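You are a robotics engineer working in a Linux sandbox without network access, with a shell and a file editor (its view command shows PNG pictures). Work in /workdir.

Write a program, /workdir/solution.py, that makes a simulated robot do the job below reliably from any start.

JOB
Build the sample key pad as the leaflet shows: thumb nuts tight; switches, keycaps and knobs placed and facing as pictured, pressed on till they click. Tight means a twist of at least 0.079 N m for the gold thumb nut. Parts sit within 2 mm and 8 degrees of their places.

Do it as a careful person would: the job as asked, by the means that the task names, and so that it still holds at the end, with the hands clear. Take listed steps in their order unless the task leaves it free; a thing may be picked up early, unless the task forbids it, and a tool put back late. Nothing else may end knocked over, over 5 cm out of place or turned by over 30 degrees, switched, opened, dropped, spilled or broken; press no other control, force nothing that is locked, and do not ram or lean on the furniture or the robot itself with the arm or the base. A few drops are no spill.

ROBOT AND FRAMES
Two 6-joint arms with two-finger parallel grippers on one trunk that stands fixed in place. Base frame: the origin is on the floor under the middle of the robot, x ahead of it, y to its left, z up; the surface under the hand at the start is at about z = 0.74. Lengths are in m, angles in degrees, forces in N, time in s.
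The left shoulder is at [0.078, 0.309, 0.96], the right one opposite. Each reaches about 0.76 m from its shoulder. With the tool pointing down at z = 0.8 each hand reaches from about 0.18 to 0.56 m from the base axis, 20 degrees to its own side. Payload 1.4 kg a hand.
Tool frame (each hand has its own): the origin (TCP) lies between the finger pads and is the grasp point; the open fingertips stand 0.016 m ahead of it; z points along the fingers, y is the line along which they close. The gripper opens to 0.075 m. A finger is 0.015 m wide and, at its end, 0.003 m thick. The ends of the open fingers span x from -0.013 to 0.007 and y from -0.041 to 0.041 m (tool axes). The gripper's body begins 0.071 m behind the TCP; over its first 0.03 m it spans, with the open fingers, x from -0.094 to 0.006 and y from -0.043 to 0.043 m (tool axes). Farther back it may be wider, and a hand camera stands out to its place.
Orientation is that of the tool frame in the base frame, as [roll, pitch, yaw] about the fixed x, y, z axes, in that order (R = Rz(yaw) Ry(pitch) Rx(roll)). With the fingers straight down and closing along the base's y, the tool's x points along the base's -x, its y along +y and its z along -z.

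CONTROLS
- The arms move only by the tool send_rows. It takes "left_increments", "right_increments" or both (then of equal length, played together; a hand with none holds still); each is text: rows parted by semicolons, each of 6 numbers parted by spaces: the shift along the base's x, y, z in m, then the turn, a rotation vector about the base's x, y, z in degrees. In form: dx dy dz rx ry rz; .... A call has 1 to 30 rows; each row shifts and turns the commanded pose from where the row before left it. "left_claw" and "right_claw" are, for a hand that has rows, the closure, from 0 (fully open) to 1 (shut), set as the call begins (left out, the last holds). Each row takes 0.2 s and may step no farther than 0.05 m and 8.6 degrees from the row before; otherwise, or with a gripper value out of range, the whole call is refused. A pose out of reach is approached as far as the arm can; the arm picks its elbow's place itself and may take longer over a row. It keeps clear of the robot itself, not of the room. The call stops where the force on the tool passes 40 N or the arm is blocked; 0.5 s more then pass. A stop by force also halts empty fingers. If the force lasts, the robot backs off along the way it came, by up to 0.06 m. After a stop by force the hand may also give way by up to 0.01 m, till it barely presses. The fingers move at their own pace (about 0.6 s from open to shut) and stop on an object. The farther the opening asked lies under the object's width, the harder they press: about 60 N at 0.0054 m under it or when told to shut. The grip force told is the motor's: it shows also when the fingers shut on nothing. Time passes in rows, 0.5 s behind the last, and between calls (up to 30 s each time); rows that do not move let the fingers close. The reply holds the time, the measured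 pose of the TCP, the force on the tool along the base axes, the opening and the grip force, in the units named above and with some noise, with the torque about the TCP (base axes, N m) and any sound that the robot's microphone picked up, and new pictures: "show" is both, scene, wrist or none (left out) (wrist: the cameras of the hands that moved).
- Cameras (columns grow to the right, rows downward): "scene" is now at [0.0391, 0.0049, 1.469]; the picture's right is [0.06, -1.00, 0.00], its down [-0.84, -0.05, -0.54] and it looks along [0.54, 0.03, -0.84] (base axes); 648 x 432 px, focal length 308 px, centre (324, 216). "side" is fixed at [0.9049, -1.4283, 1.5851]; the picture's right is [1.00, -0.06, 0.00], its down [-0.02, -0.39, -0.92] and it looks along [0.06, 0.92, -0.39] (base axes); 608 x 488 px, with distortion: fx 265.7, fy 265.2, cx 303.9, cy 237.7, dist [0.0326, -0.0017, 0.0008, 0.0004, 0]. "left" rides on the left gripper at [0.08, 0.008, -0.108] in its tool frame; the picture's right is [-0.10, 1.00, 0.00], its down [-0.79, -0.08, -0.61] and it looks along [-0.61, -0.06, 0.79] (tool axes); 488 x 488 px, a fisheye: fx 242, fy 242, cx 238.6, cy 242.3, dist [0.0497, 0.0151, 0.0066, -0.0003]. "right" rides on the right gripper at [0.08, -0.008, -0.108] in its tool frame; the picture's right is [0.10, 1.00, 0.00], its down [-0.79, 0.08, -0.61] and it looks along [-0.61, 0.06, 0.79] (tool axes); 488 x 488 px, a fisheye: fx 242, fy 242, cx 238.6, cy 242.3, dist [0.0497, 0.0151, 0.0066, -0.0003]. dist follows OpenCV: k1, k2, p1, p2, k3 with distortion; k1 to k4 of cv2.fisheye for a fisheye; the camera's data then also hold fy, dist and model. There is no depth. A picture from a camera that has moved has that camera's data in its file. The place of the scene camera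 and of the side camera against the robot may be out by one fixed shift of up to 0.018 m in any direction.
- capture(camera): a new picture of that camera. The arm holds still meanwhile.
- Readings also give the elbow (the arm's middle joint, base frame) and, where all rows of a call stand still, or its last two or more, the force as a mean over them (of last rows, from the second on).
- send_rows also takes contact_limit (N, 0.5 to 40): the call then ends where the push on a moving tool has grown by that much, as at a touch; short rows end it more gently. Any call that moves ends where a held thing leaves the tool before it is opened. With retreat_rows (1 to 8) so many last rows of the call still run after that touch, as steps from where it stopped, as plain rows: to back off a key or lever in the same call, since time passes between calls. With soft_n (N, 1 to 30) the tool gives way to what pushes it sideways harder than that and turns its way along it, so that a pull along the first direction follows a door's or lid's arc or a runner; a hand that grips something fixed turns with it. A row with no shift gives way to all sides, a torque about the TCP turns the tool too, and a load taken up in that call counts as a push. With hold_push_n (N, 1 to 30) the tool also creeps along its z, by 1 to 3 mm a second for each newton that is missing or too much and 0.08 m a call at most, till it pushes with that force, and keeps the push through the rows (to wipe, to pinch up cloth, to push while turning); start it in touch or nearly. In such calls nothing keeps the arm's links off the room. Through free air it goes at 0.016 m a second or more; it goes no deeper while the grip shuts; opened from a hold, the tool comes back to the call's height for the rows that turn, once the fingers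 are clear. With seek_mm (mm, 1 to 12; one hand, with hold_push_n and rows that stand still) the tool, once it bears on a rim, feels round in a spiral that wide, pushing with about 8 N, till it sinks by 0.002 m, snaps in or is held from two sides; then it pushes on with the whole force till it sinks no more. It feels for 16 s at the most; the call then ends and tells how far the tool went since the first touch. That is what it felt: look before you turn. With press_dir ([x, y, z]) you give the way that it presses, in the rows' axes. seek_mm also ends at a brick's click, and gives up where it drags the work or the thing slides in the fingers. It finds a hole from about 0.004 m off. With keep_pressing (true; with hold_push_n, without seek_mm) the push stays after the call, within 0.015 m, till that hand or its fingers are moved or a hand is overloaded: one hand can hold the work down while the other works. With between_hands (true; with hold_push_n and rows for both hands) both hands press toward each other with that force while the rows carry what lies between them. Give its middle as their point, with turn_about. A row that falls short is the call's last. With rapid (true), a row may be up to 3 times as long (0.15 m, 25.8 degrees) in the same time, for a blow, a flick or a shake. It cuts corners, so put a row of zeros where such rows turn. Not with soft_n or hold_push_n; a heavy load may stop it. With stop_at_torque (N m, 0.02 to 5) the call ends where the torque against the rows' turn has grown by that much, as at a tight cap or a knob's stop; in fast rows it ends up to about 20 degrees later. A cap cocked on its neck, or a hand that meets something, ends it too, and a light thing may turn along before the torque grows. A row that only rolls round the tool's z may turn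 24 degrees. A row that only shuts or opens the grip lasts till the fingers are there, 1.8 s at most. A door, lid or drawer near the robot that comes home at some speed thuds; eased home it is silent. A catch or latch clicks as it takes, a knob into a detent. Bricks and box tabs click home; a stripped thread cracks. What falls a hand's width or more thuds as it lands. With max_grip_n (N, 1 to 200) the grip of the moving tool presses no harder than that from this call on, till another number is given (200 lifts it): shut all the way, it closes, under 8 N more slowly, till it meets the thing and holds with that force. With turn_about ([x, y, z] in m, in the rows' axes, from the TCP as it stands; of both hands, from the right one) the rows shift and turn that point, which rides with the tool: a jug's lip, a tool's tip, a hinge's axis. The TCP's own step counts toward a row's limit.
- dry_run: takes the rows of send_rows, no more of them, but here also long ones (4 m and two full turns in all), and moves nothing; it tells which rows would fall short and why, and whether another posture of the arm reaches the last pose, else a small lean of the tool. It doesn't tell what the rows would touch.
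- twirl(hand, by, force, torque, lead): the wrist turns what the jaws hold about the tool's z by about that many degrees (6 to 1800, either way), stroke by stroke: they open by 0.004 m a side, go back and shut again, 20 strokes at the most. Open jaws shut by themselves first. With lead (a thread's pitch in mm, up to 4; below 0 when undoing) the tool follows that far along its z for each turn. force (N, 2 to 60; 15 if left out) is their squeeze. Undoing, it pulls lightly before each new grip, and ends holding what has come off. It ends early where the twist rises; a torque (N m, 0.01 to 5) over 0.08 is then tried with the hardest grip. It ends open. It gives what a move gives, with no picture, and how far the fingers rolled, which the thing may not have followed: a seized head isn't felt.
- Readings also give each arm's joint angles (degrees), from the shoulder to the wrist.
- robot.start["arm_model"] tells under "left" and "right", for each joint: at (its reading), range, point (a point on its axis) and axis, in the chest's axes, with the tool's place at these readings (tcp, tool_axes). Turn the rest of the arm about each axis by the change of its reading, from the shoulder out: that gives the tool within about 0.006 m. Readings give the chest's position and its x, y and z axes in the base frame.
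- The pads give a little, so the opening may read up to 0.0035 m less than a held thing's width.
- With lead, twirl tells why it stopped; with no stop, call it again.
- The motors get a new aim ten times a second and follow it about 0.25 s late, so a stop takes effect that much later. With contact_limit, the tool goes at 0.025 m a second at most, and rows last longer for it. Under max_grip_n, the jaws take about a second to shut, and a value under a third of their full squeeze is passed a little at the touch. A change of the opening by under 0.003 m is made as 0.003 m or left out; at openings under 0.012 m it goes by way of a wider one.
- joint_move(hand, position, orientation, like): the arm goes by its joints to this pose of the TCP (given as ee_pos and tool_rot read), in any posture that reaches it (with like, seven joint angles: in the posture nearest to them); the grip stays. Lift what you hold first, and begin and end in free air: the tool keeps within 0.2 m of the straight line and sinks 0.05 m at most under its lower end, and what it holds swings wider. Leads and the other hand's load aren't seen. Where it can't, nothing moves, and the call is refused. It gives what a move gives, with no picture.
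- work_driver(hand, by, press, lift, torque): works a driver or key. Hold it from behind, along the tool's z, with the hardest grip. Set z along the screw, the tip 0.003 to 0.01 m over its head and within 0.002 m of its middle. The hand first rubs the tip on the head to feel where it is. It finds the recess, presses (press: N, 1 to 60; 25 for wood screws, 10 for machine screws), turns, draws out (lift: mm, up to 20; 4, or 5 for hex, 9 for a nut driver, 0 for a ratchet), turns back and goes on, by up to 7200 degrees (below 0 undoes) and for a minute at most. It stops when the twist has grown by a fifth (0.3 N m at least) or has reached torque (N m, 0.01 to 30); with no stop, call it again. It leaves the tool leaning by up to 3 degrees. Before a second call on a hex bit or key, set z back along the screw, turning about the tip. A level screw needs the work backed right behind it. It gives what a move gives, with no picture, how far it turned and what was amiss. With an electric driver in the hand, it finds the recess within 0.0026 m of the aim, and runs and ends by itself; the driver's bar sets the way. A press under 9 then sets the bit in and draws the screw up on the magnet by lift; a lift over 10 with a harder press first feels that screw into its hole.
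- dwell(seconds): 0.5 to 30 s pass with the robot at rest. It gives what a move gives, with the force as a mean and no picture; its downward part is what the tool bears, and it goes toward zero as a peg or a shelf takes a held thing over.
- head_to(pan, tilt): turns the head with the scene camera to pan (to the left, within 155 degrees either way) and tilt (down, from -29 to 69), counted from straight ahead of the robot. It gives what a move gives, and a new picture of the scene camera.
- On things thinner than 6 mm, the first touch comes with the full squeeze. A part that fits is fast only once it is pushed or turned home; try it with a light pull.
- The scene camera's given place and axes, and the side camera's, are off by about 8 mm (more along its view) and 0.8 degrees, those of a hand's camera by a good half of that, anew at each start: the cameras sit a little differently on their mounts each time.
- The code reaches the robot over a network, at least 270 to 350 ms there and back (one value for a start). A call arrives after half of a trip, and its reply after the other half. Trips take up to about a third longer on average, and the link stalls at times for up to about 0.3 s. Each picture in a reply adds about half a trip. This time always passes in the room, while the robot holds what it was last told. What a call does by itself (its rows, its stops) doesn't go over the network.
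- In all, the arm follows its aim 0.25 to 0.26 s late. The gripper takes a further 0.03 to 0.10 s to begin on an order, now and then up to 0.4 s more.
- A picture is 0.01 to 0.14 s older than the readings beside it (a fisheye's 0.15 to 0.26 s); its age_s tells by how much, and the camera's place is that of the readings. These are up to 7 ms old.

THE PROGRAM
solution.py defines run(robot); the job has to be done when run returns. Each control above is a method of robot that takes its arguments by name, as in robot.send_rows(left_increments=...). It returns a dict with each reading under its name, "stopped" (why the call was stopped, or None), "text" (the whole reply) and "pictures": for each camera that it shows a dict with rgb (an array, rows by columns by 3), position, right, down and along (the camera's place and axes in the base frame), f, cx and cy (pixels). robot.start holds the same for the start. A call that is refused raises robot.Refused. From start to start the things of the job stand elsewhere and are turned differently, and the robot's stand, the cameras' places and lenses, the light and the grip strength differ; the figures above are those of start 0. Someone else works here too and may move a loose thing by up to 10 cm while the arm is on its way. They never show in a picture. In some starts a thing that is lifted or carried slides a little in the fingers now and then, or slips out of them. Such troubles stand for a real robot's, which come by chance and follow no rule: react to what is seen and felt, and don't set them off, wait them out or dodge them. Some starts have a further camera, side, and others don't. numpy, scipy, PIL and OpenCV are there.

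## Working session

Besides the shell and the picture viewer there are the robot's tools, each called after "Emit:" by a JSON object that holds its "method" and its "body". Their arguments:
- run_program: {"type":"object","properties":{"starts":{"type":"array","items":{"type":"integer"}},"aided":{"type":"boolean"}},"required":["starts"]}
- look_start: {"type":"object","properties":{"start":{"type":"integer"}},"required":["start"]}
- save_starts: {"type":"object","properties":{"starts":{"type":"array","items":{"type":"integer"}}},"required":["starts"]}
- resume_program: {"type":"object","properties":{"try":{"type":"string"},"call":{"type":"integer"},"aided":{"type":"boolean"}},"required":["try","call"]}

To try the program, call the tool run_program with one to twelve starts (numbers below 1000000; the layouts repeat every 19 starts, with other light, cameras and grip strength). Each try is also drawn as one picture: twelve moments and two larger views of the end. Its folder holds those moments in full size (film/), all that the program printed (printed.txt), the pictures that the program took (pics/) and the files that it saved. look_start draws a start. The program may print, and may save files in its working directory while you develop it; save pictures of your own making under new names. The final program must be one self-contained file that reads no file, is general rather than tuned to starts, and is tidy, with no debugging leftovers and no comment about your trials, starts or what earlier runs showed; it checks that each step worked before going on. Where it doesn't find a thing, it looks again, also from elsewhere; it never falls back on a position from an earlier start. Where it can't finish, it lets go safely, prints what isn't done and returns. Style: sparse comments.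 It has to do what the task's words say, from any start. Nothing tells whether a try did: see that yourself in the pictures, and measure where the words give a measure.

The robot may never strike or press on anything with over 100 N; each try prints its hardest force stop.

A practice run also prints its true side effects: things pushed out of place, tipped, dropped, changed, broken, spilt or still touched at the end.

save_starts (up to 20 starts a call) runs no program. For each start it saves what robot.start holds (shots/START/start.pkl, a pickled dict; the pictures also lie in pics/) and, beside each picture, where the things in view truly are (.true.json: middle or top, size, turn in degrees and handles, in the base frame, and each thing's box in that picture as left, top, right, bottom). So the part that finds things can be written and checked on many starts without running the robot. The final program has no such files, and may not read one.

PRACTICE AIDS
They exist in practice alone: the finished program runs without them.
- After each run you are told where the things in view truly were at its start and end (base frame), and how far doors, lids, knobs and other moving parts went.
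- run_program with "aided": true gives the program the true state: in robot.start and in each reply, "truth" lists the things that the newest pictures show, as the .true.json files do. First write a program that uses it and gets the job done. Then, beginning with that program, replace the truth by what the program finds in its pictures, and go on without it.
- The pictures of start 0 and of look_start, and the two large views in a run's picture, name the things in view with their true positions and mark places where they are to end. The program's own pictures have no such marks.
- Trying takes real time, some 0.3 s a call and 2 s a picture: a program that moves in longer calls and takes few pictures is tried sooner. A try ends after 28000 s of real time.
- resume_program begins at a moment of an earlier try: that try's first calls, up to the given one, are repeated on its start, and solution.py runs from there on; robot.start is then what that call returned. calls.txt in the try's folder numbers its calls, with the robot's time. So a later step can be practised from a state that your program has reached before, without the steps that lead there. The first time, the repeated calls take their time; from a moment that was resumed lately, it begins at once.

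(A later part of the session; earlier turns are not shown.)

```bash
cd /workdir; ls; wc -l src/*.py; diff -r src src_068 | head -200
```

```text
__pycache__
a1.py
a2.py
a3.py
a4.py
a5.py
an1.py
an10.py
an11.py
an12.py
an2.py
an3.py
an4.py
an5.py
an6.py
an7.py
an8.py
an9.py
build.sh
dev.py
ds.py
dv.py
e.py
e1.py
e2.py
e3.py
e4.py
e5.py
ed.py
ex.py
exp
exp_head.py
f.sh
final_055.py
final_059.py
final_068.py
fit_base.pkl
fit_board.pkl
fit_plate.pkl
fitdims.py
ft.py
g1.py
geo.py
kin.py
lay.py
lib.py
lib.sh
lib_old.py
lib_prev.py
mk.sh
mkset.py
mod0.py
o1
o1.txt
o2
o2.txt
odd.py
pics
pk.py
q1.py
q2.py
q3.py
q4.py
q5.py
q6.py
qs.py
runs
set.pkl
shots
sm.py
small.pkl
solution.py
src
src_043
src_046
src_051
src_054
src_055
src_057
src_058pre
src_059
src_067
src_068
src_072
src_old
st.py
start0
t1.py
t10.py
t2.py
t3.py
t4.py
t5.py
t6.py
t7.py
t8.py
t9.py
tab.py
tm.py
tw.py
u1.py
u2.py
u3.py
v
vz.py
w1.py
w2.py
w3.py
w4.py
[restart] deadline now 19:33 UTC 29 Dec
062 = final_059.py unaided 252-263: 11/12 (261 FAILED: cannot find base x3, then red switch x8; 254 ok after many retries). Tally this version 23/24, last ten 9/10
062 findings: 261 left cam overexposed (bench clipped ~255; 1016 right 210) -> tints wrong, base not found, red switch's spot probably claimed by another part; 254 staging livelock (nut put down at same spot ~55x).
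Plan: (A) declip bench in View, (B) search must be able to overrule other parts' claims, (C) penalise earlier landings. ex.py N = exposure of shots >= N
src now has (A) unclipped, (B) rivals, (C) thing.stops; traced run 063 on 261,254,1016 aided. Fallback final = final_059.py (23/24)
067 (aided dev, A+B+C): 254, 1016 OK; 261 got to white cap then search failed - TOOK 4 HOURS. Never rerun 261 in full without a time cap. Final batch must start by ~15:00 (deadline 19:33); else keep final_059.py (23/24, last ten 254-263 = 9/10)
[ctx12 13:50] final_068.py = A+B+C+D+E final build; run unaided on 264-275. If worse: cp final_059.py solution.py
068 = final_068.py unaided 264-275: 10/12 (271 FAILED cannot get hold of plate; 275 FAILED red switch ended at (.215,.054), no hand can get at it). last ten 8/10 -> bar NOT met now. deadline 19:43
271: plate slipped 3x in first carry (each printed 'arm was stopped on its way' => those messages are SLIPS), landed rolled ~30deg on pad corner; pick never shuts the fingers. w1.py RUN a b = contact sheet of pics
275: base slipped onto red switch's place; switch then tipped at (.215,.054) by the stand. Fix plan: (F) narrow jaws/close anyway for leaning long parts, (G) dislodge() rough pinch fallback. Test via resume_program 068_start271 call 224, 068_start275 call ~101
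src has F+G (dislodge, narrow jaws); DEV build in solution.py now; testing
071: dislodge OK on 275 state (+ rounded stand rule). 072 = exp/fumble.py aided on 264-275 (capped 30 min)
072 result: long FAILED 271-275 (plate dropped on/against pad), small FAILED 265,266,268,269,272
    91 src/a_geo.py
   180 src/b_shapes.py
   179 src/c_view.py
   303 src/d_arm.py
    60 src/e_world.py
   139 src/f_plan.py
   224 src/f_things.py
   315 src/g_bench.py
   261 src/h_hands.py
   396 src/i_job.py
     9 src/z_run.py
  2157 total
diff -r src/d_arm.py src_068/d_arm.py
10d9
< STAND_EDGE = np.array([.165, 0, .86])
107,108c106
<         ahead, _, over = np.maximum(body - STAND_EDGE, 0).T
<         at_stand = np.hypot(ahead / np.where(BODY[:, 0] > 0, .054, .03), over / .037) < 1
---
>         at_stand = (body[:, 0] < np.where(BODY[:, 0] > 0, .219, .195)) & (body[:, 2] < .9)
diff -r src/f_things.py src_068/f_things.py
191,195c191,192
<     def grips(self, T, rough=False):
<         """The tool poses, in its own frame, in which to grip it when it lies at T; each with a cost.
< 
<         Rough ones come from every side, and leave open how it will sit in the fingers.
<         """
---
>     def grips(self, T):
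>         """The tool poses, in its own frame, in which to grip it when it lies at T; each with a cost."""
203,207c200,202
<         headings = range(0, 360, 15 if rough else 180 if tipped else self.spec.period)
<         twists = (0, -15, 15, -30, 30) if self.kind in ('switch', 'cap') and not (tipped or rough) else [0]
<         for x, heading, pitch, roll in product(spots, headings, (0, 15, 30, 42, 49, 53, -15, -30),
<                                                (0, -7, 7) if wide else [0]):
<             for twist in twists if pitch > 40 else [0]:
---
>         for x, heading, pitch, roll in product(spots, range(0, 360, 180 if tipped else self.spec.period),
>                                                (0, 15, 30, 42, 49, 53, -15, -30), (0, -7, 7) if wide else [0]):
>             for twist in (0, -15, 15, -30, 30) if self.kind in ('switch', 'cap') and pitch > 40 and not tipped else [0]:
diff -r src/h_hands.py src_068/h_hands.py
44c44
<     def holds(self, thing, T, clash, goal_for=None, rough=False):
---
>     def holds(self, thing, T, clash, goal_for=None):
46c46
<         for (cost, G), arm in product(thing.grips(T, rough), self.ready):
---
>         for (cost, G), arm in product(thing.grips(T), self.ready):
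93c93
<         """(arm, grip, place on the way or None) for the thing's next move; None if there is no proper one."""
---
>         """(arm, grip, place on the way or None) for the thing's next move."""
107c107,110
<         return None if direct[0] == np.inf else (direct[1], direct[2], None)
---
>         if direct[0] == np.inf:
>             thing.T, thing.missed = None, []
>             raise Stuck('no hand can get at the ' + thing.name)
>         return direct[1], direct[2], None
111c114
<         for attempt in range(12):
---
>         for _ in range(12):
114,118c117
<             move = self.plan(thing, goal_for)
<             if move is None or attempt == 8 and not thing.long:
<                 self.dislodge(thing)
<                 continue
<             arm, G, landing = move
---
>             arm, G, landing = self.plan(thing, goal_for)
120c119
<             if self.pick(arm, thing, G, self.grip):
---
>             if self.pick(arm, thing, G):
129,156c128
<     def dislodge(self, thing):
<         """Pinch a small part any way that the hand fits, and leave it in the open."""
<         clash, foot, moves = self.clash_meter(thing), thing.foot, []
<         holds = [] if thing.long else sorted(self.holds(thing, thing.T, clash, rough=True), key=lambda h: h[0])
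<         for (cost, arm, G), (tight, T) in product(holds[:10], self.landings(thing, 0)):
<             shift = upright(T) @ pose(-foot)
<             P, far = shift @ thing.T @ G, apart(T[:3, 3], foot)
<             if far > .04 and arm.reaches(P, 8) is not None and arm.reaches(lifted(P, .025)) is not None:
<                 moves.append((cost + tight + clash(P) + 60 * far, arm, G, shift))
<         if not moves:
<             thing.T, thing.missed = None, []
<             raise Stuck('no hand can get at the ' + thing.name)
<         _, arm, G, shift = min(moves, key=lambda m: m[0])
<         if self.pick(arm, thing, G, self.pinch):
<             P = shift @ arm.tool()
<             thing.T = None
<             arm.go(lifted(arm.tool(), .022), step=.008)
<             self.travel(arm, lifted(P, .018))
<             arm.go(lifted(P, -.002), step=.004)
<             arm.jaws(thing.opening + .006)
<             arm.go(lifted(P, .026), step=.008)
<             self.search(thing, carry(shift, foot))
< 
<     def pinch(self, arm, thing, G):
<         arm.jaws(0, 15)
<         return arm.width > .006
< 
<     def pick(self, arm, thing, G, grip):
---
>     def pick(self, arm, thing, G):
173,175c145
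<             narrow = thing.long and attempt > 1  # a finger may be standing on something beside it
<             gap = (thing.spec.width + (8 if attempt < 4 else 4)) * MM if narrow else None
<             arm.go(thing.raised(P, .012), pose(aim) @ lifted(P, -sink), step=.004, claw=gap)
---
>             arm.go(thing.raised(P, .012), pose(aim) @ lifted(P, -sink), step=.004)
186,188c156,157
<             leeway = .1 * attempt + (.4 * min(len(thing.missed), 6) if narrow and attempt > 3 else 0)
<             if floor and np.abs(miss / MM / [2.5, 2.5, 1.4]).max() < 1 + leeway:
<                 if grip(arm, thing, G):
---
>             if floor and np.abs(miss / MM / [2.5, 2.5, 1.4]).max() < 1 + .1 * attempt:
>                 if self.grip(arm, thing, G):
```

```bash
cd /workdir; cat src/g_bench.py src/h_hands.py
```

```text
# ---------------------------------------------------------------- finding things

SURVEY = [(.40, .32, .91, 0, 0, 0), (.52, .38, .91, 0, 15, 0), (.56, .22, .91, -10, 25, 0),
          (.50, .04, .90, -80, 0, 20), (.36, -.02, .89, -80, 0, 0), (.38, .12, .89, -10, 0, -10)]
GOOD, FAIR = .62, .5


def hand_points(width):
    """Points on the fingers, on the gripper's body and on its camera, in the tool frame."""
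    rings = ((16, -5.3, 2.7), (8, -11.4, 4.2), (0, -17.4, 5.6), (-11, -25.6, 7.6), (-20, -29, 11),
             (-30, -32.7, 14.8), (-40, -45, 18.4), (-50, -58, 22))
    fingers = [(x, side * (width / MM / 2 + out), z) for z, far, thick in rings
               for x in np.linspace(far, 6.5, 5 if z > -35 else 7) for out in (0, thick) for side in (-1, 1)]
    body = list(product(range(-94, 10, 17), range(-45, 46, 15), [-71]))
    return np.array(fingers + body + list(product((45, 65, 85), (-25, 0, 25), (-95, -125)))) * MM


class Bench:
    """What is known of the bench, and the looking and moving about that tell it."""

    def __init__(self, robot):
        self.arms, self.ready = [Arm(robot, 'left'), Arm(robot, 'right')], []
        self.calibration = Calibration(self.arms)
        self.base, self.board, self.plate = self.long = [Thing(kind) for kind in LENGTHS]
        self.small = [Thing('cap', c) for c in CAPS] + [Thing('switch', c) for c in SWITCHES] + \
            [Thing(*kind) for kind in (('nut', 'gold'), ('knob', 'silver')) * 2]
        self.tops = np.where(GRID[..., 0] < .18, .13, .08).astype(np.float32)
        self.vain_searches = 0

    def lying_about(self, but=None):
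        return [t for t in self.long + self.small if t.T is not None and t is not but]

    def solids(self, view, things):
        return [s for t in things for s in moved(t.shape.solids, inv(view.eye) @ t.T)]

    def heights(self, but=None):
        """How high things stand over each cell: the parts as known, all else as carved out of the pictures."""
        for thing in self.lying_about():
            if not thing.long or abs(thing.T[2, 3] - TABLE) < .004 and tilt_of(thing.T) < 3:
                self.tops[footprint(carry(thing.T, thing.corners), .008 if thing.long else .011)] = 0
        parts = np.zeros_like(self.tops)
        bodies = [carry(t.T, s[2]) for t in self.lying_about(but) for s in t.shape.solids]
        for V in sorted(bodies, key=lambda V: V[:, 2].max()):
            cv2.fillConvexPoly(parts, grid_hull(V), max(V[:, 2].max() - TABLE, .002))
        own = but is not None and but.T is not None and footprint(carry(but.T, but.corners), .004)
        return np.maximum(parts, np.where(own, np.float32(0), self.tops))

    def travel(self, arm, T, claw=None):
        """Up, across and down to T, no higher than what is on the way calls for. The other arm makes room."""
        self.park(self.arms[arm is self.arms[0]])
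        self.cross(arm, T, claw)

    def cross(self, arm, T, claw=None):
        tops = TABLE + cv2.dilate(self.heights(), disc(.01))
        points = hand_points(max(arm.width, claw or 0))
        if arm.held:
            points = np.vstack([points, carry(arm.hold, arm.held.outline)])
        for attempt in range(3):
            now, way = arm.tool(), [T]
            if np.hypot(*(T - now)[:2, 3]) > .015 or np.linalg.norm(offset(now, T)[3:]) > .15:
                for level in TABLE + np.arange(.04, .2, .012):
                    a, b = arm.above(now, level), arm.above(T, level)
                    start = arm.solve(a, arm.q)
                    X = np.array([carry(arm.tool(q), points) for q in arm.path(arm.q if start is None else start, b, .03)])
                    if (X[..., 2] - tops[cells(X)]).min() > .012:
                        break
                way = [S for S, end in ((a, now), (b, T)) if not close(S, end, 2, 1)] + way
            try:
                return arm.go(*way, step=.04 / (1 + attempt), claw=claw)
            except Stuck:
                if attempt == 2 or not arm.stopped or arm.dropped():
                    raise

    def park(self, arm):
        T = pose([.26, arm.sign * .42, .97], facing(arm.sign * 20))
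        if np.linalg.norm((arm.tool() - T)[:3, 3]) > .04:
            self.cross(arm, T)

    def tour(self, arm):
        views = []
        for x, y, z, heading, pitch, roll in SURVEY:
            T = pose([x, y * arm.sign, z], facing(heading * arm.sign, pitch, roll * arm.sign))
            if arm.reaches(T) is not None:
                self.travel(arm, T, None if arm.held else OPEN)
                views.append(arm.steady_snap())
        return views

    def look(self, arm, point, swing=0, lean=0, height=.23):
        """A list with a picture of the point, or none if the arm has no such view of it."""
        T = arm.viewpoint(point, swing, lean, height)
        if T is None:
            return []
        self.travel(arm, T, None if arm.held else OPEN)
        return [arm.steady_snap()]

    def spot_long(self, view, thing):
        """The best fit of a long part anywhere in the picture, or None."""
        bare = thing is self.base and self.board.seat is None
        kinds = LENGTHS if thing is self.base and not bare else [thing.kind]
        poses = [T for T in Plan(view).long_parts(*kinds) if not bare or label_side(view, T) >= 0]
        for rolls in ([0], [-30, -15, 15, 30])[:2 - (thing is self.base)]:
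            fits = [view.locate(thing.shape, T @ pose(R=rx(roll)), spread(4, 5, 3, 4 if len(kinds) == 1 else 10), view.hand)
                    for T in poses for roll in rolls]
            fits = [f for f in fits if f.quality > (GOOD if len(kinds) == 1 else FAIR)
                    and (not bare or label_side(view, f.T) > 0)]
            if fits:
                return max(fits, key=lambda f: f.quality)
        return None

    def spot_small(self, views, things, least=GOOD, reach=.38, tipped=False, area=None, floor=TABLE):
        """Look for these small parts at the spots of their colours, nearest first.

        In a thorough search, a part that was taken to lie at a spot yields it to a better match.
        """
        spots, tried, fixed = [], [], []
        for view in views:
            masked = self.solids(view, [t for t in self.long if t.T is not None and floor == TABLE])
            plan = Plan(view, floor - TABLE + 7 * MM, masked)
            spots += [(np.linalg.norm([*xy, floor] - plan.eye[:3, 3]), strength, view, colour, np.r_[xy, floor])
                      for colour in {t.colour for t in things}
                      for strength, xy in plan.blobs(colour, least < GOOD or floor > TABLE, tipped and colour in SWITCHES)
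                      if area is None or area[cells(xy)]]
        if floor > TABLE:
            fixed = [t.seat[:3, 3] for t in self.small if t.seat is not None] + [[x * MM, MARKS * MM, 0] for x in KEYS]
            fixed = list(carry(self.base.T, fixed))
        for far, _, view, colour, point in sorted(spots, key=lambda s: s[0] - .3 * s[1]):
            thing = next((t for t in things if t.colour == colour and t.T is None), None)
            if thing is None or far > reach or sum(c == colour and apart(p, point) < .012 for c, p in tried) > 1:
                continue
            known = [t for t in self.small + things if t.T is not None]
            rivals = [t for t in known if least == FAIR and t.colour != colour and apart(t.place, point) < .012]
            others = fixed + [t.place for t in known if t not in rivals]
            if any(apart(p, point) < .01 for p in others + thing.decoys) or len(tried) > (12 if tipped else 150):
                continue
            tried.append((colour, point))
            thing.floor = floor
            score, fit = thing.identify(view, point, (0, *TILTS) if tipped else [0])
            T = thing.seen(view, fit)
            if score > least and all(apart(p, carry(T, thing.middle)) > .012 for p in others) and \
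                    all(score > t.identify(view, t.foot, (0, *TILTS) if t.tipped else [0])[0] + .05 for t in rivals):
                thing.rests(T)
                for rival in rivals:
                    rival.T = None

    def recalibrate(self, rounds=2, scale=12):
        self.calibration.solve(rounds, scale)
        for thing in self.lying_about():
            thing.T = thing.mark.T

    def calibrate(self, views, gate):
        """Find the long parts in the pictures and fit the arms' errors to them. One off by the gate has been moved."""
        things, seen = [t for t in self.long if t.seat is None], set()
        for view in views:
            for thing in things:
                fit = self.spot_long(view, thing)
                if fit:
                    if thing.T is None or not close(thing.T, view.eye @ fit.T, gate, 15):
                        thing.rests(view.eye @ fit.T)
                    self.calibration.add(view, thing.mark, fit)
                    seen.add((view, thing))
        for scale in (1e4, 300):
            self.recalibrate(2, scale)
        for sigma in (spread(4, 1.5), spread(2, .7)):
            for view, thing in product(views, things):
                if thing.T is not None and (view, thing) not in seen:
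                    fit = view.locate(thing.shape, inv(view.eye) @ thing.T, sigma, view.hand)
                    if fit.quality > GOOD and fit.count > 100:
                        self.calibration.add(view, thing.mark, fit)
                        seen.add((view, thing))
            self.recalibrate(3)

    def survey(self, views):
        """Find the small parts in the pictures, fit the arms' errors to them too, and map what else stands about."""
        seen = set()
        for sigma in (spread(4, .5, 5, 2), spread(2, .3, 4, 1)):
            self.spot_small(views, [t for t in self.small if t.T is None and t.seat is None])
            for view, thing in product(views, self.lying_about()):
                if not thing.long and (view, thing) not in seen and np.linalg.norm(thing.place - view.eye[:3, 3]) < .3:
                    fit = view.locate(thing.shape, inv(view.eye) @ thing.T, sigma, view.hand, 2)
                    if fit.quality > .55 and fit.count > 60:
                        self.calibration.add(view, thing.mark, fit)
                        seen.add((view, thing))
            self.recalibrate(3)
        self.map(views)

    def map(self, views):
        for view in views:
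            Plan(view).carve(self.tops, self.solids(view, self.lying_about()))

    def hunt(self, thing, views):
        """Look more closely at the patches of a long part's colour till it is found. Returns the new pictures."""
        extra, tried = [], []
        patches = [(c, v.arm) for v in views for c in Plan(v).patches(thing.kind) if 250 < len(c) < 3500]
        for patch, arm in sorted(patches, key=lambda p: abs(len(p[0]) - 2100)):
            point = np.r_[patch.mean(0), TABLE]
            if sum(apart(point, p) < .06 for p in tried) < 2 and len(tried) < 8:
                tried.append(point)
                extra += self.look(arm, point, (0, -60)[len(tried) % 2], height=.26)
                if extra and self.spot_long(extra[-1], thing):
                    break
        return extra

    def get_bearings(self, arm):
        """Look over this arm's side of the bench and calibrate the arm on what lies there."""
        views = self.tour(arm)
        arm.find_fingers(views)
        for thing in self.long:
            if thing.T is None and thing.seat is None and not any(self.spot_long(v, thing) for v in views):
                views += self.hunt(thing, views)
        self.calibrate(views, 55)
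        looks = [(self.plate, -80, 0), (self.plate, 30, 25), (self.board, 60, 0), (self.board, -50, 20),
                 (self.base, 70, 15), (self.base, 0, -10), (self.base, -70, 0), (self.base, -30, 25)]
        near = [v for thing, swing, lean in looks if thing.T is not None and apart(thing.place, arm.pivots[0]) < .66
                for v in self.look(arm, thing.place, swing, lean, .19)]
        self.calibrate(near, 30)
        arm.find_fingers(views + near)
        self.survey(views + near)
        self.ready.append(arm)

    def spot(self, views, thing, thorough, area=None, floor=TABLE):
        """Whether a thing that was lost shows in these pictures."""
        self.map(views)
        for view in views:
            fit = thing.long and self.spot_long(view, thing)
            if fit:
                thing.rests(view.eye @ fit.T)
        for least, tipped in product((GOOD, FAIR)[:1 + thorough], (False, True)):
            if thing.T is None and not thing.long:
                self.spot_small(views, [thing], least, .4, tipped, area, floor)
                if thing.T is not None and not self.second_look(thing):
                    thing.decoys.append(thing.place)
                    thing.T = None
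        return thing.T is not None

    def second_look(self, thing):
        """Whether the small part shows at the same place from other sides, as a picture of one would not."""
        arm, point = self.spotter(thing.place), thing.foot
        for swing in (45, -45, 100, -100):
            for view in self.look(arm, point, swing, 0, .21):
                score, fit = thing.identify(view, point, TILTS if thing.tipped else [0])
                if score > .52 and apart(carry(thing.seen(view, fit), thing.middle), point) < .012:
                    return True
        return False

    def census(self, views, area):
        """Take note of the small parts that show in the area but were not known to lie there."""
        self.map(views)
        loose = [t for t in self.small if t.seat is None]
        strangers = list({t.name: Thing(t.kind, t.colour) for t in loose}.values())
        for tipped in (False, True):
            self.spot_small(views, strangers, .55, tipped=tipped, area=area)
        for new in strangers:
            if new.T is not None:
                alike = [t for t in loose if t.name == new.name]
                min(alike, key=lambda t: 0 if t.T is None else apart(t.place, new.place)).rests(new.T)

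    def spotter(self, point):
        return min(self.ready, key=lambda arm: apart(arm.pivots[0], point) - bool(arm.held))

    def search(self, thing, last=None):
        """Find a thing: near where it was last, else anywhere on the bench or on the pad, and again from other sides."""
        thing.T, thing.decoys = None, thing.decoys[-3:]
        arms = [arm for arm in self.ready if arm.held] or self.ready
        if last is not None:
            arm = self.spotter(last)
            for swing, height in ((0, .22), (70, .26), (-70, .26)):
                if self.spot(self.look(arm, last, swing, 0, height), thing, False):
                    return
        for arm in arms:
            views = self.tour(arm)
            if self.spot(views + (self.hunt(thing, views) if thing.long else []), thing, False):
                return
        if self.plate.seat is not None and self.base.T is not None and not thing.long:
            top = carry(self.base.T, PLATE_TOP * MM * UP)
            views = [v for swing in (60, -60) for v in self.look(self.spotter(top), top, swing, 0, .2)]
< truncated lines 278-295 >
...turns whether it is there."""
        for misses in range(4):
            view = arm.snap()
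            fit = self.see(view, thing, spread(4, .4, 3 if thing.long else 6, 1.5))
            score = fit.quality
            if not thing.long:
                score = thing.judge(view, fit)
                for tilts in ([0], TILTS)[:misses]:
                    if score < .55:
                        score, fit = max((score, fit), thing.identify(view, thing.foot, tilts), key=lambda f: f[0])
            if score > .5 - .04 * misses:
                T = thing.seen(view, fit)
                if close(thing.T, T, 4, 6):
                    if not close(thing.mark.T, T, 7, 8):
                        thing.rests(T)
                    self.calibration.add(view, thing.mark, fit)
                    self.recalibrate(1)
                    thing.T = thing.seen(view, fit)
                    return True
                thing.T = T
        return False


# ---------------------------------------------------------------- picking up and putting down

ANCHORS = np.array([[.36, .24], [.36, -.24], [.41, 0], [.45, .15], [.45, -.15], [.3, .38], [.3, -.38]])
FEEL = .007  # how far from its believed height the fingertips feel for the floor
SIGHT = np.linspace([2, 0, 9], [80, 0, -108], 20)[2:17] * MM  # from a part in the fingers to the camera
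SPOTS = GRID[40:200:4, 40:-100:4].reshape(-1, 2)


def room_map(blocked):
    """The distance of each cell from the nearest blocked one."""
    return cv2.distanceTransform((~blocked).astype(np.uint8), cv2.DIST_L2, 3) * CELL


def fingertip(T, width):
    """The height of the lowest corner of the open fingers."""
    return carry(T, list(product((-.0053, .0065), (-width / 2, width / 2), [TIP[2]])))[:, 2].min()


def rights(arm, G):
    """True if a tipped part in this grip can be stood up without the hand meeting the bench, else None."""
    return carry(G, BODY)[:, 2].min() > 0 or None


class Handler(Bench):
    """Gets things into a hand, by way of a free spot on the bench where one grip will not do."""

    def __init__(self, robot):
        super().__init__(robot)
        self.reserved = np.zeros(GRID.shape[:2], bool)

    def clash_meter(self, thing):
        """A function that tells how badly the hand, opened for the thing, runs into others or looks past them."""
        tops, points = self.heights(thing), hand_points(thing.opening)
        maps = [(TABLE + cv2.dilate(tops, disc(margin)), weight) for margin, weight in ((.002, 6), (.006, 1))]

        def clash(P):
            X, line = carry(P, points), carry(P, SIGHT)
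            hiding = 0 if thing.long else np.clip(12 * (TABLE + 1.2 * tops[cells(line)] - line[:, 2]).max() / MM, 0, 150)
            return hiding + sum(weight * max(0, (level[cells(X)] - X[:, 2]).max() / MM) for level, weight in maps)
        return clash

    def holds(self, thing, T, clash, goal_for=None, rough=False):
        """(cost, arm, grip) for each way to grip the thing at T, or only those that suit a goal."""
        for (cost, G), arm in product(thing.grips(T, rough), self.ready):
            P = T @ G
            if goal_for and goal_for(arm, G) is None:
                continue
            q = arm.reaches(P)
            if q is not None and arm.reaches(lifted(P, .028), 2) is not None:
                cost += clash(P) + .5 * max(0, 25 - arm.slack(q)) + 1.5 * max(0, 50 - np.degrees(q[2]))
                if cost < 250:
                    yield cost + 60 * thing.misses(P), arm, G

    def landings(self, thing, tilt):
        """Free places on the bench for the thing with this tilt, turned every way; not always the same ones."""
        room = room_map((self.heights(thing) > 0) | self.reserved)
        used = sum(apart(SPOTS.T, p) < .03 for p in thing.stops[:-1])
        for yaw in range(0, 360, 15 if thing.long else 30):
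            T = thing.lying(TABLE * UP, rz(yaw) @ ry(tilt))
            free = room[cells(SPOTS[:, None] + carry(T, thing.outline)[:, :2])].min(1)
            merits = np.minimum(free, .03) - .12 * np.linalg.norm(SPOTS - ANCHORS[:, None], axis=2) - .01 * used
            for k in set(np.where(free > .008, merits, -9).argmax(1)):
                if free[k] > .008:
                    yield (.03 - min(free[k], .03)) / MM, pose([*SPOTS[k], 0]) @ T

    def staging(self, thing, holds, clash, goal_for=None):
        """(arm, grip, place) to put the thing where a grip suits the goal, or at least to stand it up further."""
        now = holds[0][1].tool() @ holds[0][1].hold if thing.T is None else thing.T
        tilt = tilt_of(now) if not thing.long and tilt_of(now) > LEANING else 0
        stages = list(product([r for r in thing.spec.rests if r < max(tilt - 40, 1)], (0, 12, 22) if tilt else [0]))
        best = np.inf, None, None, None
        for rest, lean in stages + ([(thing.rest(tilt), 0)] if tilt > 60 else []):
            toll, later = lean + rest / 3 + 100 * (rest > max(tilt - 40, 1)), {}
            then = None if rest > 120 else rights if rest else None if tilt else goal_for
            landings = list(self.landings(thing, rest + lean)) if toll < best[0] else []
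            for (cost, arm, G), (k, (tight, T)) in product(holds[:40], enumerate(landings)):
                P = T @ (G if arm.held else thing.squared(G))
                cost += toll + tight + 60 * apart(T[:3, 3], now[:3, 3])
                if cost + later.get(k, 0) > best[0] - 3 or not arm.may_reach(P):
                    continue
                cost += clash(P) + 60 * thing.misses(P)
                if cost > best[0] - 3 or arm.reaches(P, 8) is None or arm.reaches(lifted(P, .025)) is None:
                    continue
                if then and k not in later:
                    there = thing.lying(carry(T, thing.middle) * [1, 1, 0] + TABLE * UP, T[:3, :3] @ ry(-lean))
                    later[k] = min((h[0] for h in islice(self.holds(thing, there, clash, then), 4)), default=np.inf)
                best = min(best, (cost + later.get(k, 0), arm, G, T), key=lambda b: b[0])
        return best

    def plan(self, thing, goal_for):
        """(arm, grip, place on the way or None) for the thing's next move; None if there is no proper one."""
        clash = self.clash_meter(thing)
        turns = [thing.T @ pose(R=rz(a)) for a in range(0, 360, thing.spec.period)]
        if thing.tipped and tilt_of(thing.T) > 165:  # on its head, it can be rolled over any of its sides
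            thing.rests(min(turns[::1 + len(turns) // 12],
                            key=lambda T: min((h[0] for h in self.holds(thing, T, clash)), default=np.inf)))
        elif thing.tipped:
            thing.rests(min(turns, key=lambda T: T[2, 0]))
        holds = sorted(self.holds(thing, thing.T, clash), key=lambda h: h[0])
        direct = next((h for h in holds if goal_for and not thing.tipped and goal_for(*h[1:]) is not None), (np.inf,))
        if holds and direct[0] > holds[0][0] + 40:
            staged = self.staging(thing, holds, clash, goal_for)
            if staged[0] + 30 < direct[0]:
                return staged[1:]
        return None if direct[0] == np.inf else (direct[1], direct[2], None)

    def fetch(self, thing, goal_for=None):
        """Get the thing into a hand so that goal_for(arm, grip) has a goal for it. Without that, only move it aside."""
        for attempt in range(12):
            if thing.T is None:
                self.search(thing)
            move = self.plan(thing, goal_for)
            if move is None or attempt == 8 and not thing.long:
                self.dislodge(thing)
                continue
            arm, G, landing = move
            goal = goal_for(arm, G) if landing is None else None
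            if self.pick(arm, thing, G, self.grip):
                if landing is None:
                    return arm, goal
                thing.stops.append(landing[:3, 3])
                self.put(arm, landing)
                if goal_for is None:
                    return arm, landing
        raise Stuck('cannot get hold of the ' + thing.name)

    def dislodge(self, thing):
        """Pinch a small part any way that the hand fits, and leave it in the open."""
        clash, foot, moves = self.clash_meter(thing), thing.foot, []
        holds = [] if thing.long else sorted(self.holds(thing, thing.T, clash, rough=True), key=lambda h: h[0])
        for (cost, arm, G), (tight, T) in product(holds[:10], self.landings(thing, 0)):
            shift = upright(T) @ pose(-foot)
            P, far = shift @ thing.T @ G, apart(T[:3, 3], foot)
            if far > .04 and arm.reaches(P, 8) is not None and arm.reaches(lifted(P, .025)) is not None:
                moves.append((cost + tight + clash(P) + 60 * far, arm, G, shift))
        if not moves:
            thing.T, thing.missed = None, []
            raise Stuck('no hand can get at the ' + thing.name)
        _, arm, G, shift = min(moves, key=lambda m: m[0])
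        if self.pick(arm, thing, G, self.pinch):
            P = shift @ arm.tool()
            thing.T = None
            arm.go(lifted(arm.tool(), .022), step=.008)
            self.travel(arm, lifted(P, .018))
            arm.go(lifted(P, -.002), step=.004)
            arm.jaws(thing.opening + .006)
            arm.go(lifted(P, .026), step=.008)
            self.search(thing, carry(shift, foot))

    def pinch(self, arm, thing, G):
        arm.jaws(0, 15)
        return arm.width > .006

    def pick(self, arm, thing, G, grip):
        """Returns whether the thing is in the hand; if not, where it lies has been seen anew."""
        planned = thing.T
        opening = thing.opening + .006 * (not close(G, thing.squared(G), 9, 5))
        self.travel(arm, thing.raised(planned @ G, .026), opening)
        if not self.confirm(arm, thing):
            thing.decoys += [thing.place] * any(apart(thing.place, M[:3, 3]) < .01 for M in thing.missed)
            thing.missed.append(thing.T)
            self.search(thing, thing.place)
            return False
        if not close(planned, thing.T, 8, 8):
            return False
        aim, floor = np.zeros(3), TABLE if thing.long else None
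        thing.missed.append(thing.T @ G)
        for attempt in range(6):
            P = thing.T @ G
            sink = 0 if floor else fingertip(P, opening) - thing.floor + FEEL
            narrow = thing.long and attempt > 1  # a finger may be standing on something beside it
            gap = (thing.spec.width + (8 if attempt < 4 else 4)) * MM if narrow else None
            arm.go(thing.raised(P, .012), pose(aim) @ lifted(P, -sink), step=.004, claw=gap)
            if not floor and fingertip(arm.tool(), opening) < thing.floor + FEEL + .002 * attempt:
                floor = fingertip(arm.tool(), opening)
                thing.T = lifted(thing.T, floor - thing.floor)
            view = arm.snap()
            fit = self.see(view, thing, spread(3, .3, 2, .4) if sink else spread(1.5, .3, 2, .7))
            if fit.count > 25:
                if fit.quality < .3:
                    break
                thing.T = thing.seen(view, fit, floor)
            miss = carry(thing.T @ G, TIP) - carry(arm.tool(), TIP)
            leeway = .1 * attempt + (.4 * min(len(thing.missed), 6) if narrow and attempt > 3 else 0)
            if floor and np.abs(miss / MM / [2.5, 2.5, 1.4]).max() < 1 + leeway:
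                if grip(arm, thing, G):
                    thing.missed.pop()
                    return True
                break
            aim += .4 * (carry(P, TIP) - carry(arm.tool(), TIP)).clip(-.003, .003) * [1, 1, not sink]
        arm.jaws(opening)
        arm.go(thing.raised(P, .026), step=.008)
        return False

    def grip(self, arm, thing, G):
        """Shut the fingers, which centre and square the thing, and lift it."""
        error = offset(np.eye(4), inv(arm.tool()) @ thing.T @ G) * [1, 0, 1, 0, 1, 0]
        arm.jaws(0)
        if not -3.5 < arm.width / MM - thing.spec.width < 1.5:
            return False
        self.heights()
        away = thing.raised(arm.tool(), .022)
        arm.held, thing.T, thing.floor = thing, None, TABLE
        arm.hold = arm.taken = nudge(np.eye(4), error) @ inv(thing.squared(G))
        arm.go(away, step=.008)
        self.see_held(arm.snap())
        return True

    def see_held(self, view):
        """See how the thing sits in the fingers now. Returns its solids in the camera's frame."""
        arm, thing = view.arm, view.arm.held
        if arm.dropped():
            raise Stuck('the %s slipped out' % thing.name)
        tilt = 3 if thing.spec.period == 90 else .3  # the fingers hide what would tell the tilt of a round part
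        sigmas = (spread(1.5, 1.5), spread(4, 6)) if thing.long else \
            (spread(1.2, tilt / 4, 1.5, .4), spread(2.5, tilt, 3, 1))
        fit, slid = (view.locate(thing.shape, arm.grip @ arm.taken, sigma, view.hand) for sigma in sigmas)
        if slid.quality > max(fit.quality + .1, .33) and slid.count > .8 * fit.count:
            arm.hold = arm.taken = thing.aligned(inv(arm.grip) @ slid.T, arm.hold)
        elif fit.quality > .33:
            arm.hold = thing.aligned(inv(arm.grip) @ fit.T, arm.hold)
        return moved(thing.shape.solids, arm.grip @ arm.hold)

    def let_go(self, arm):
        thing, arm.held = arm.held, None
        arm.relax()
        arm.jaws(thing.opening)
        arm.go(lifted(arm.tool(), .026), step=.008)

    def put(self, arm, T):
        thing = arm.held
        self.travel(arm, lifted(T @ inv(arm.hold), .018))
        self.see_held(arm.snap())
        arm.go(lifted(T @ inv(arm.hold), .008), lifted(T @ inv(arm.hold), -.005), step=.004)
        there = arm.tool() @ arm.hold
        if there[2, 3] - T[2, 3] > .006:
            self.tops[footprint(carry(T, thing.corners), .004)] = .02
            raise Stuck('something is in the way of the ' + thing.name)
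        self.let_go(arm)
        thing.rests(thing.lying(carry(there, thing.middle) * [1, 1, 0] + TABLE * UP,
                                rz(yaw_of(there @ pose(R=rz(90))) - 90) @ ry(thing.rest(tilt_of(T)))))
        if not self.confirm(arm, thing):
            self.search(thing, thing.place)

    def recover(self):
        """After a mishap: put down what a hand still holds, and find what it has lost."""
        for arm in self.arms:
            thing = arm.held
            if arm.dropped():
                arm.held = None
                self.search(thing, carry(arm.tool(), TIP) * [1, 1, 0] + TABLE * UP)
            elif thing:
                arm.go(arm.above(arm.tool(), arm.tool()[2, 3] + .02), step=.008)
                landing = self.staging(thing, [(0, arm, inv(arm.hold))], self.clash_meter(thing))[3]
                if landing is None:
                    raise Stuck('no room to put down the ' + thing.name)
                thing.missed.append(landing @ inv(arm.hold))
                self.put(arm, landing)
                thing.missed.pop()
```

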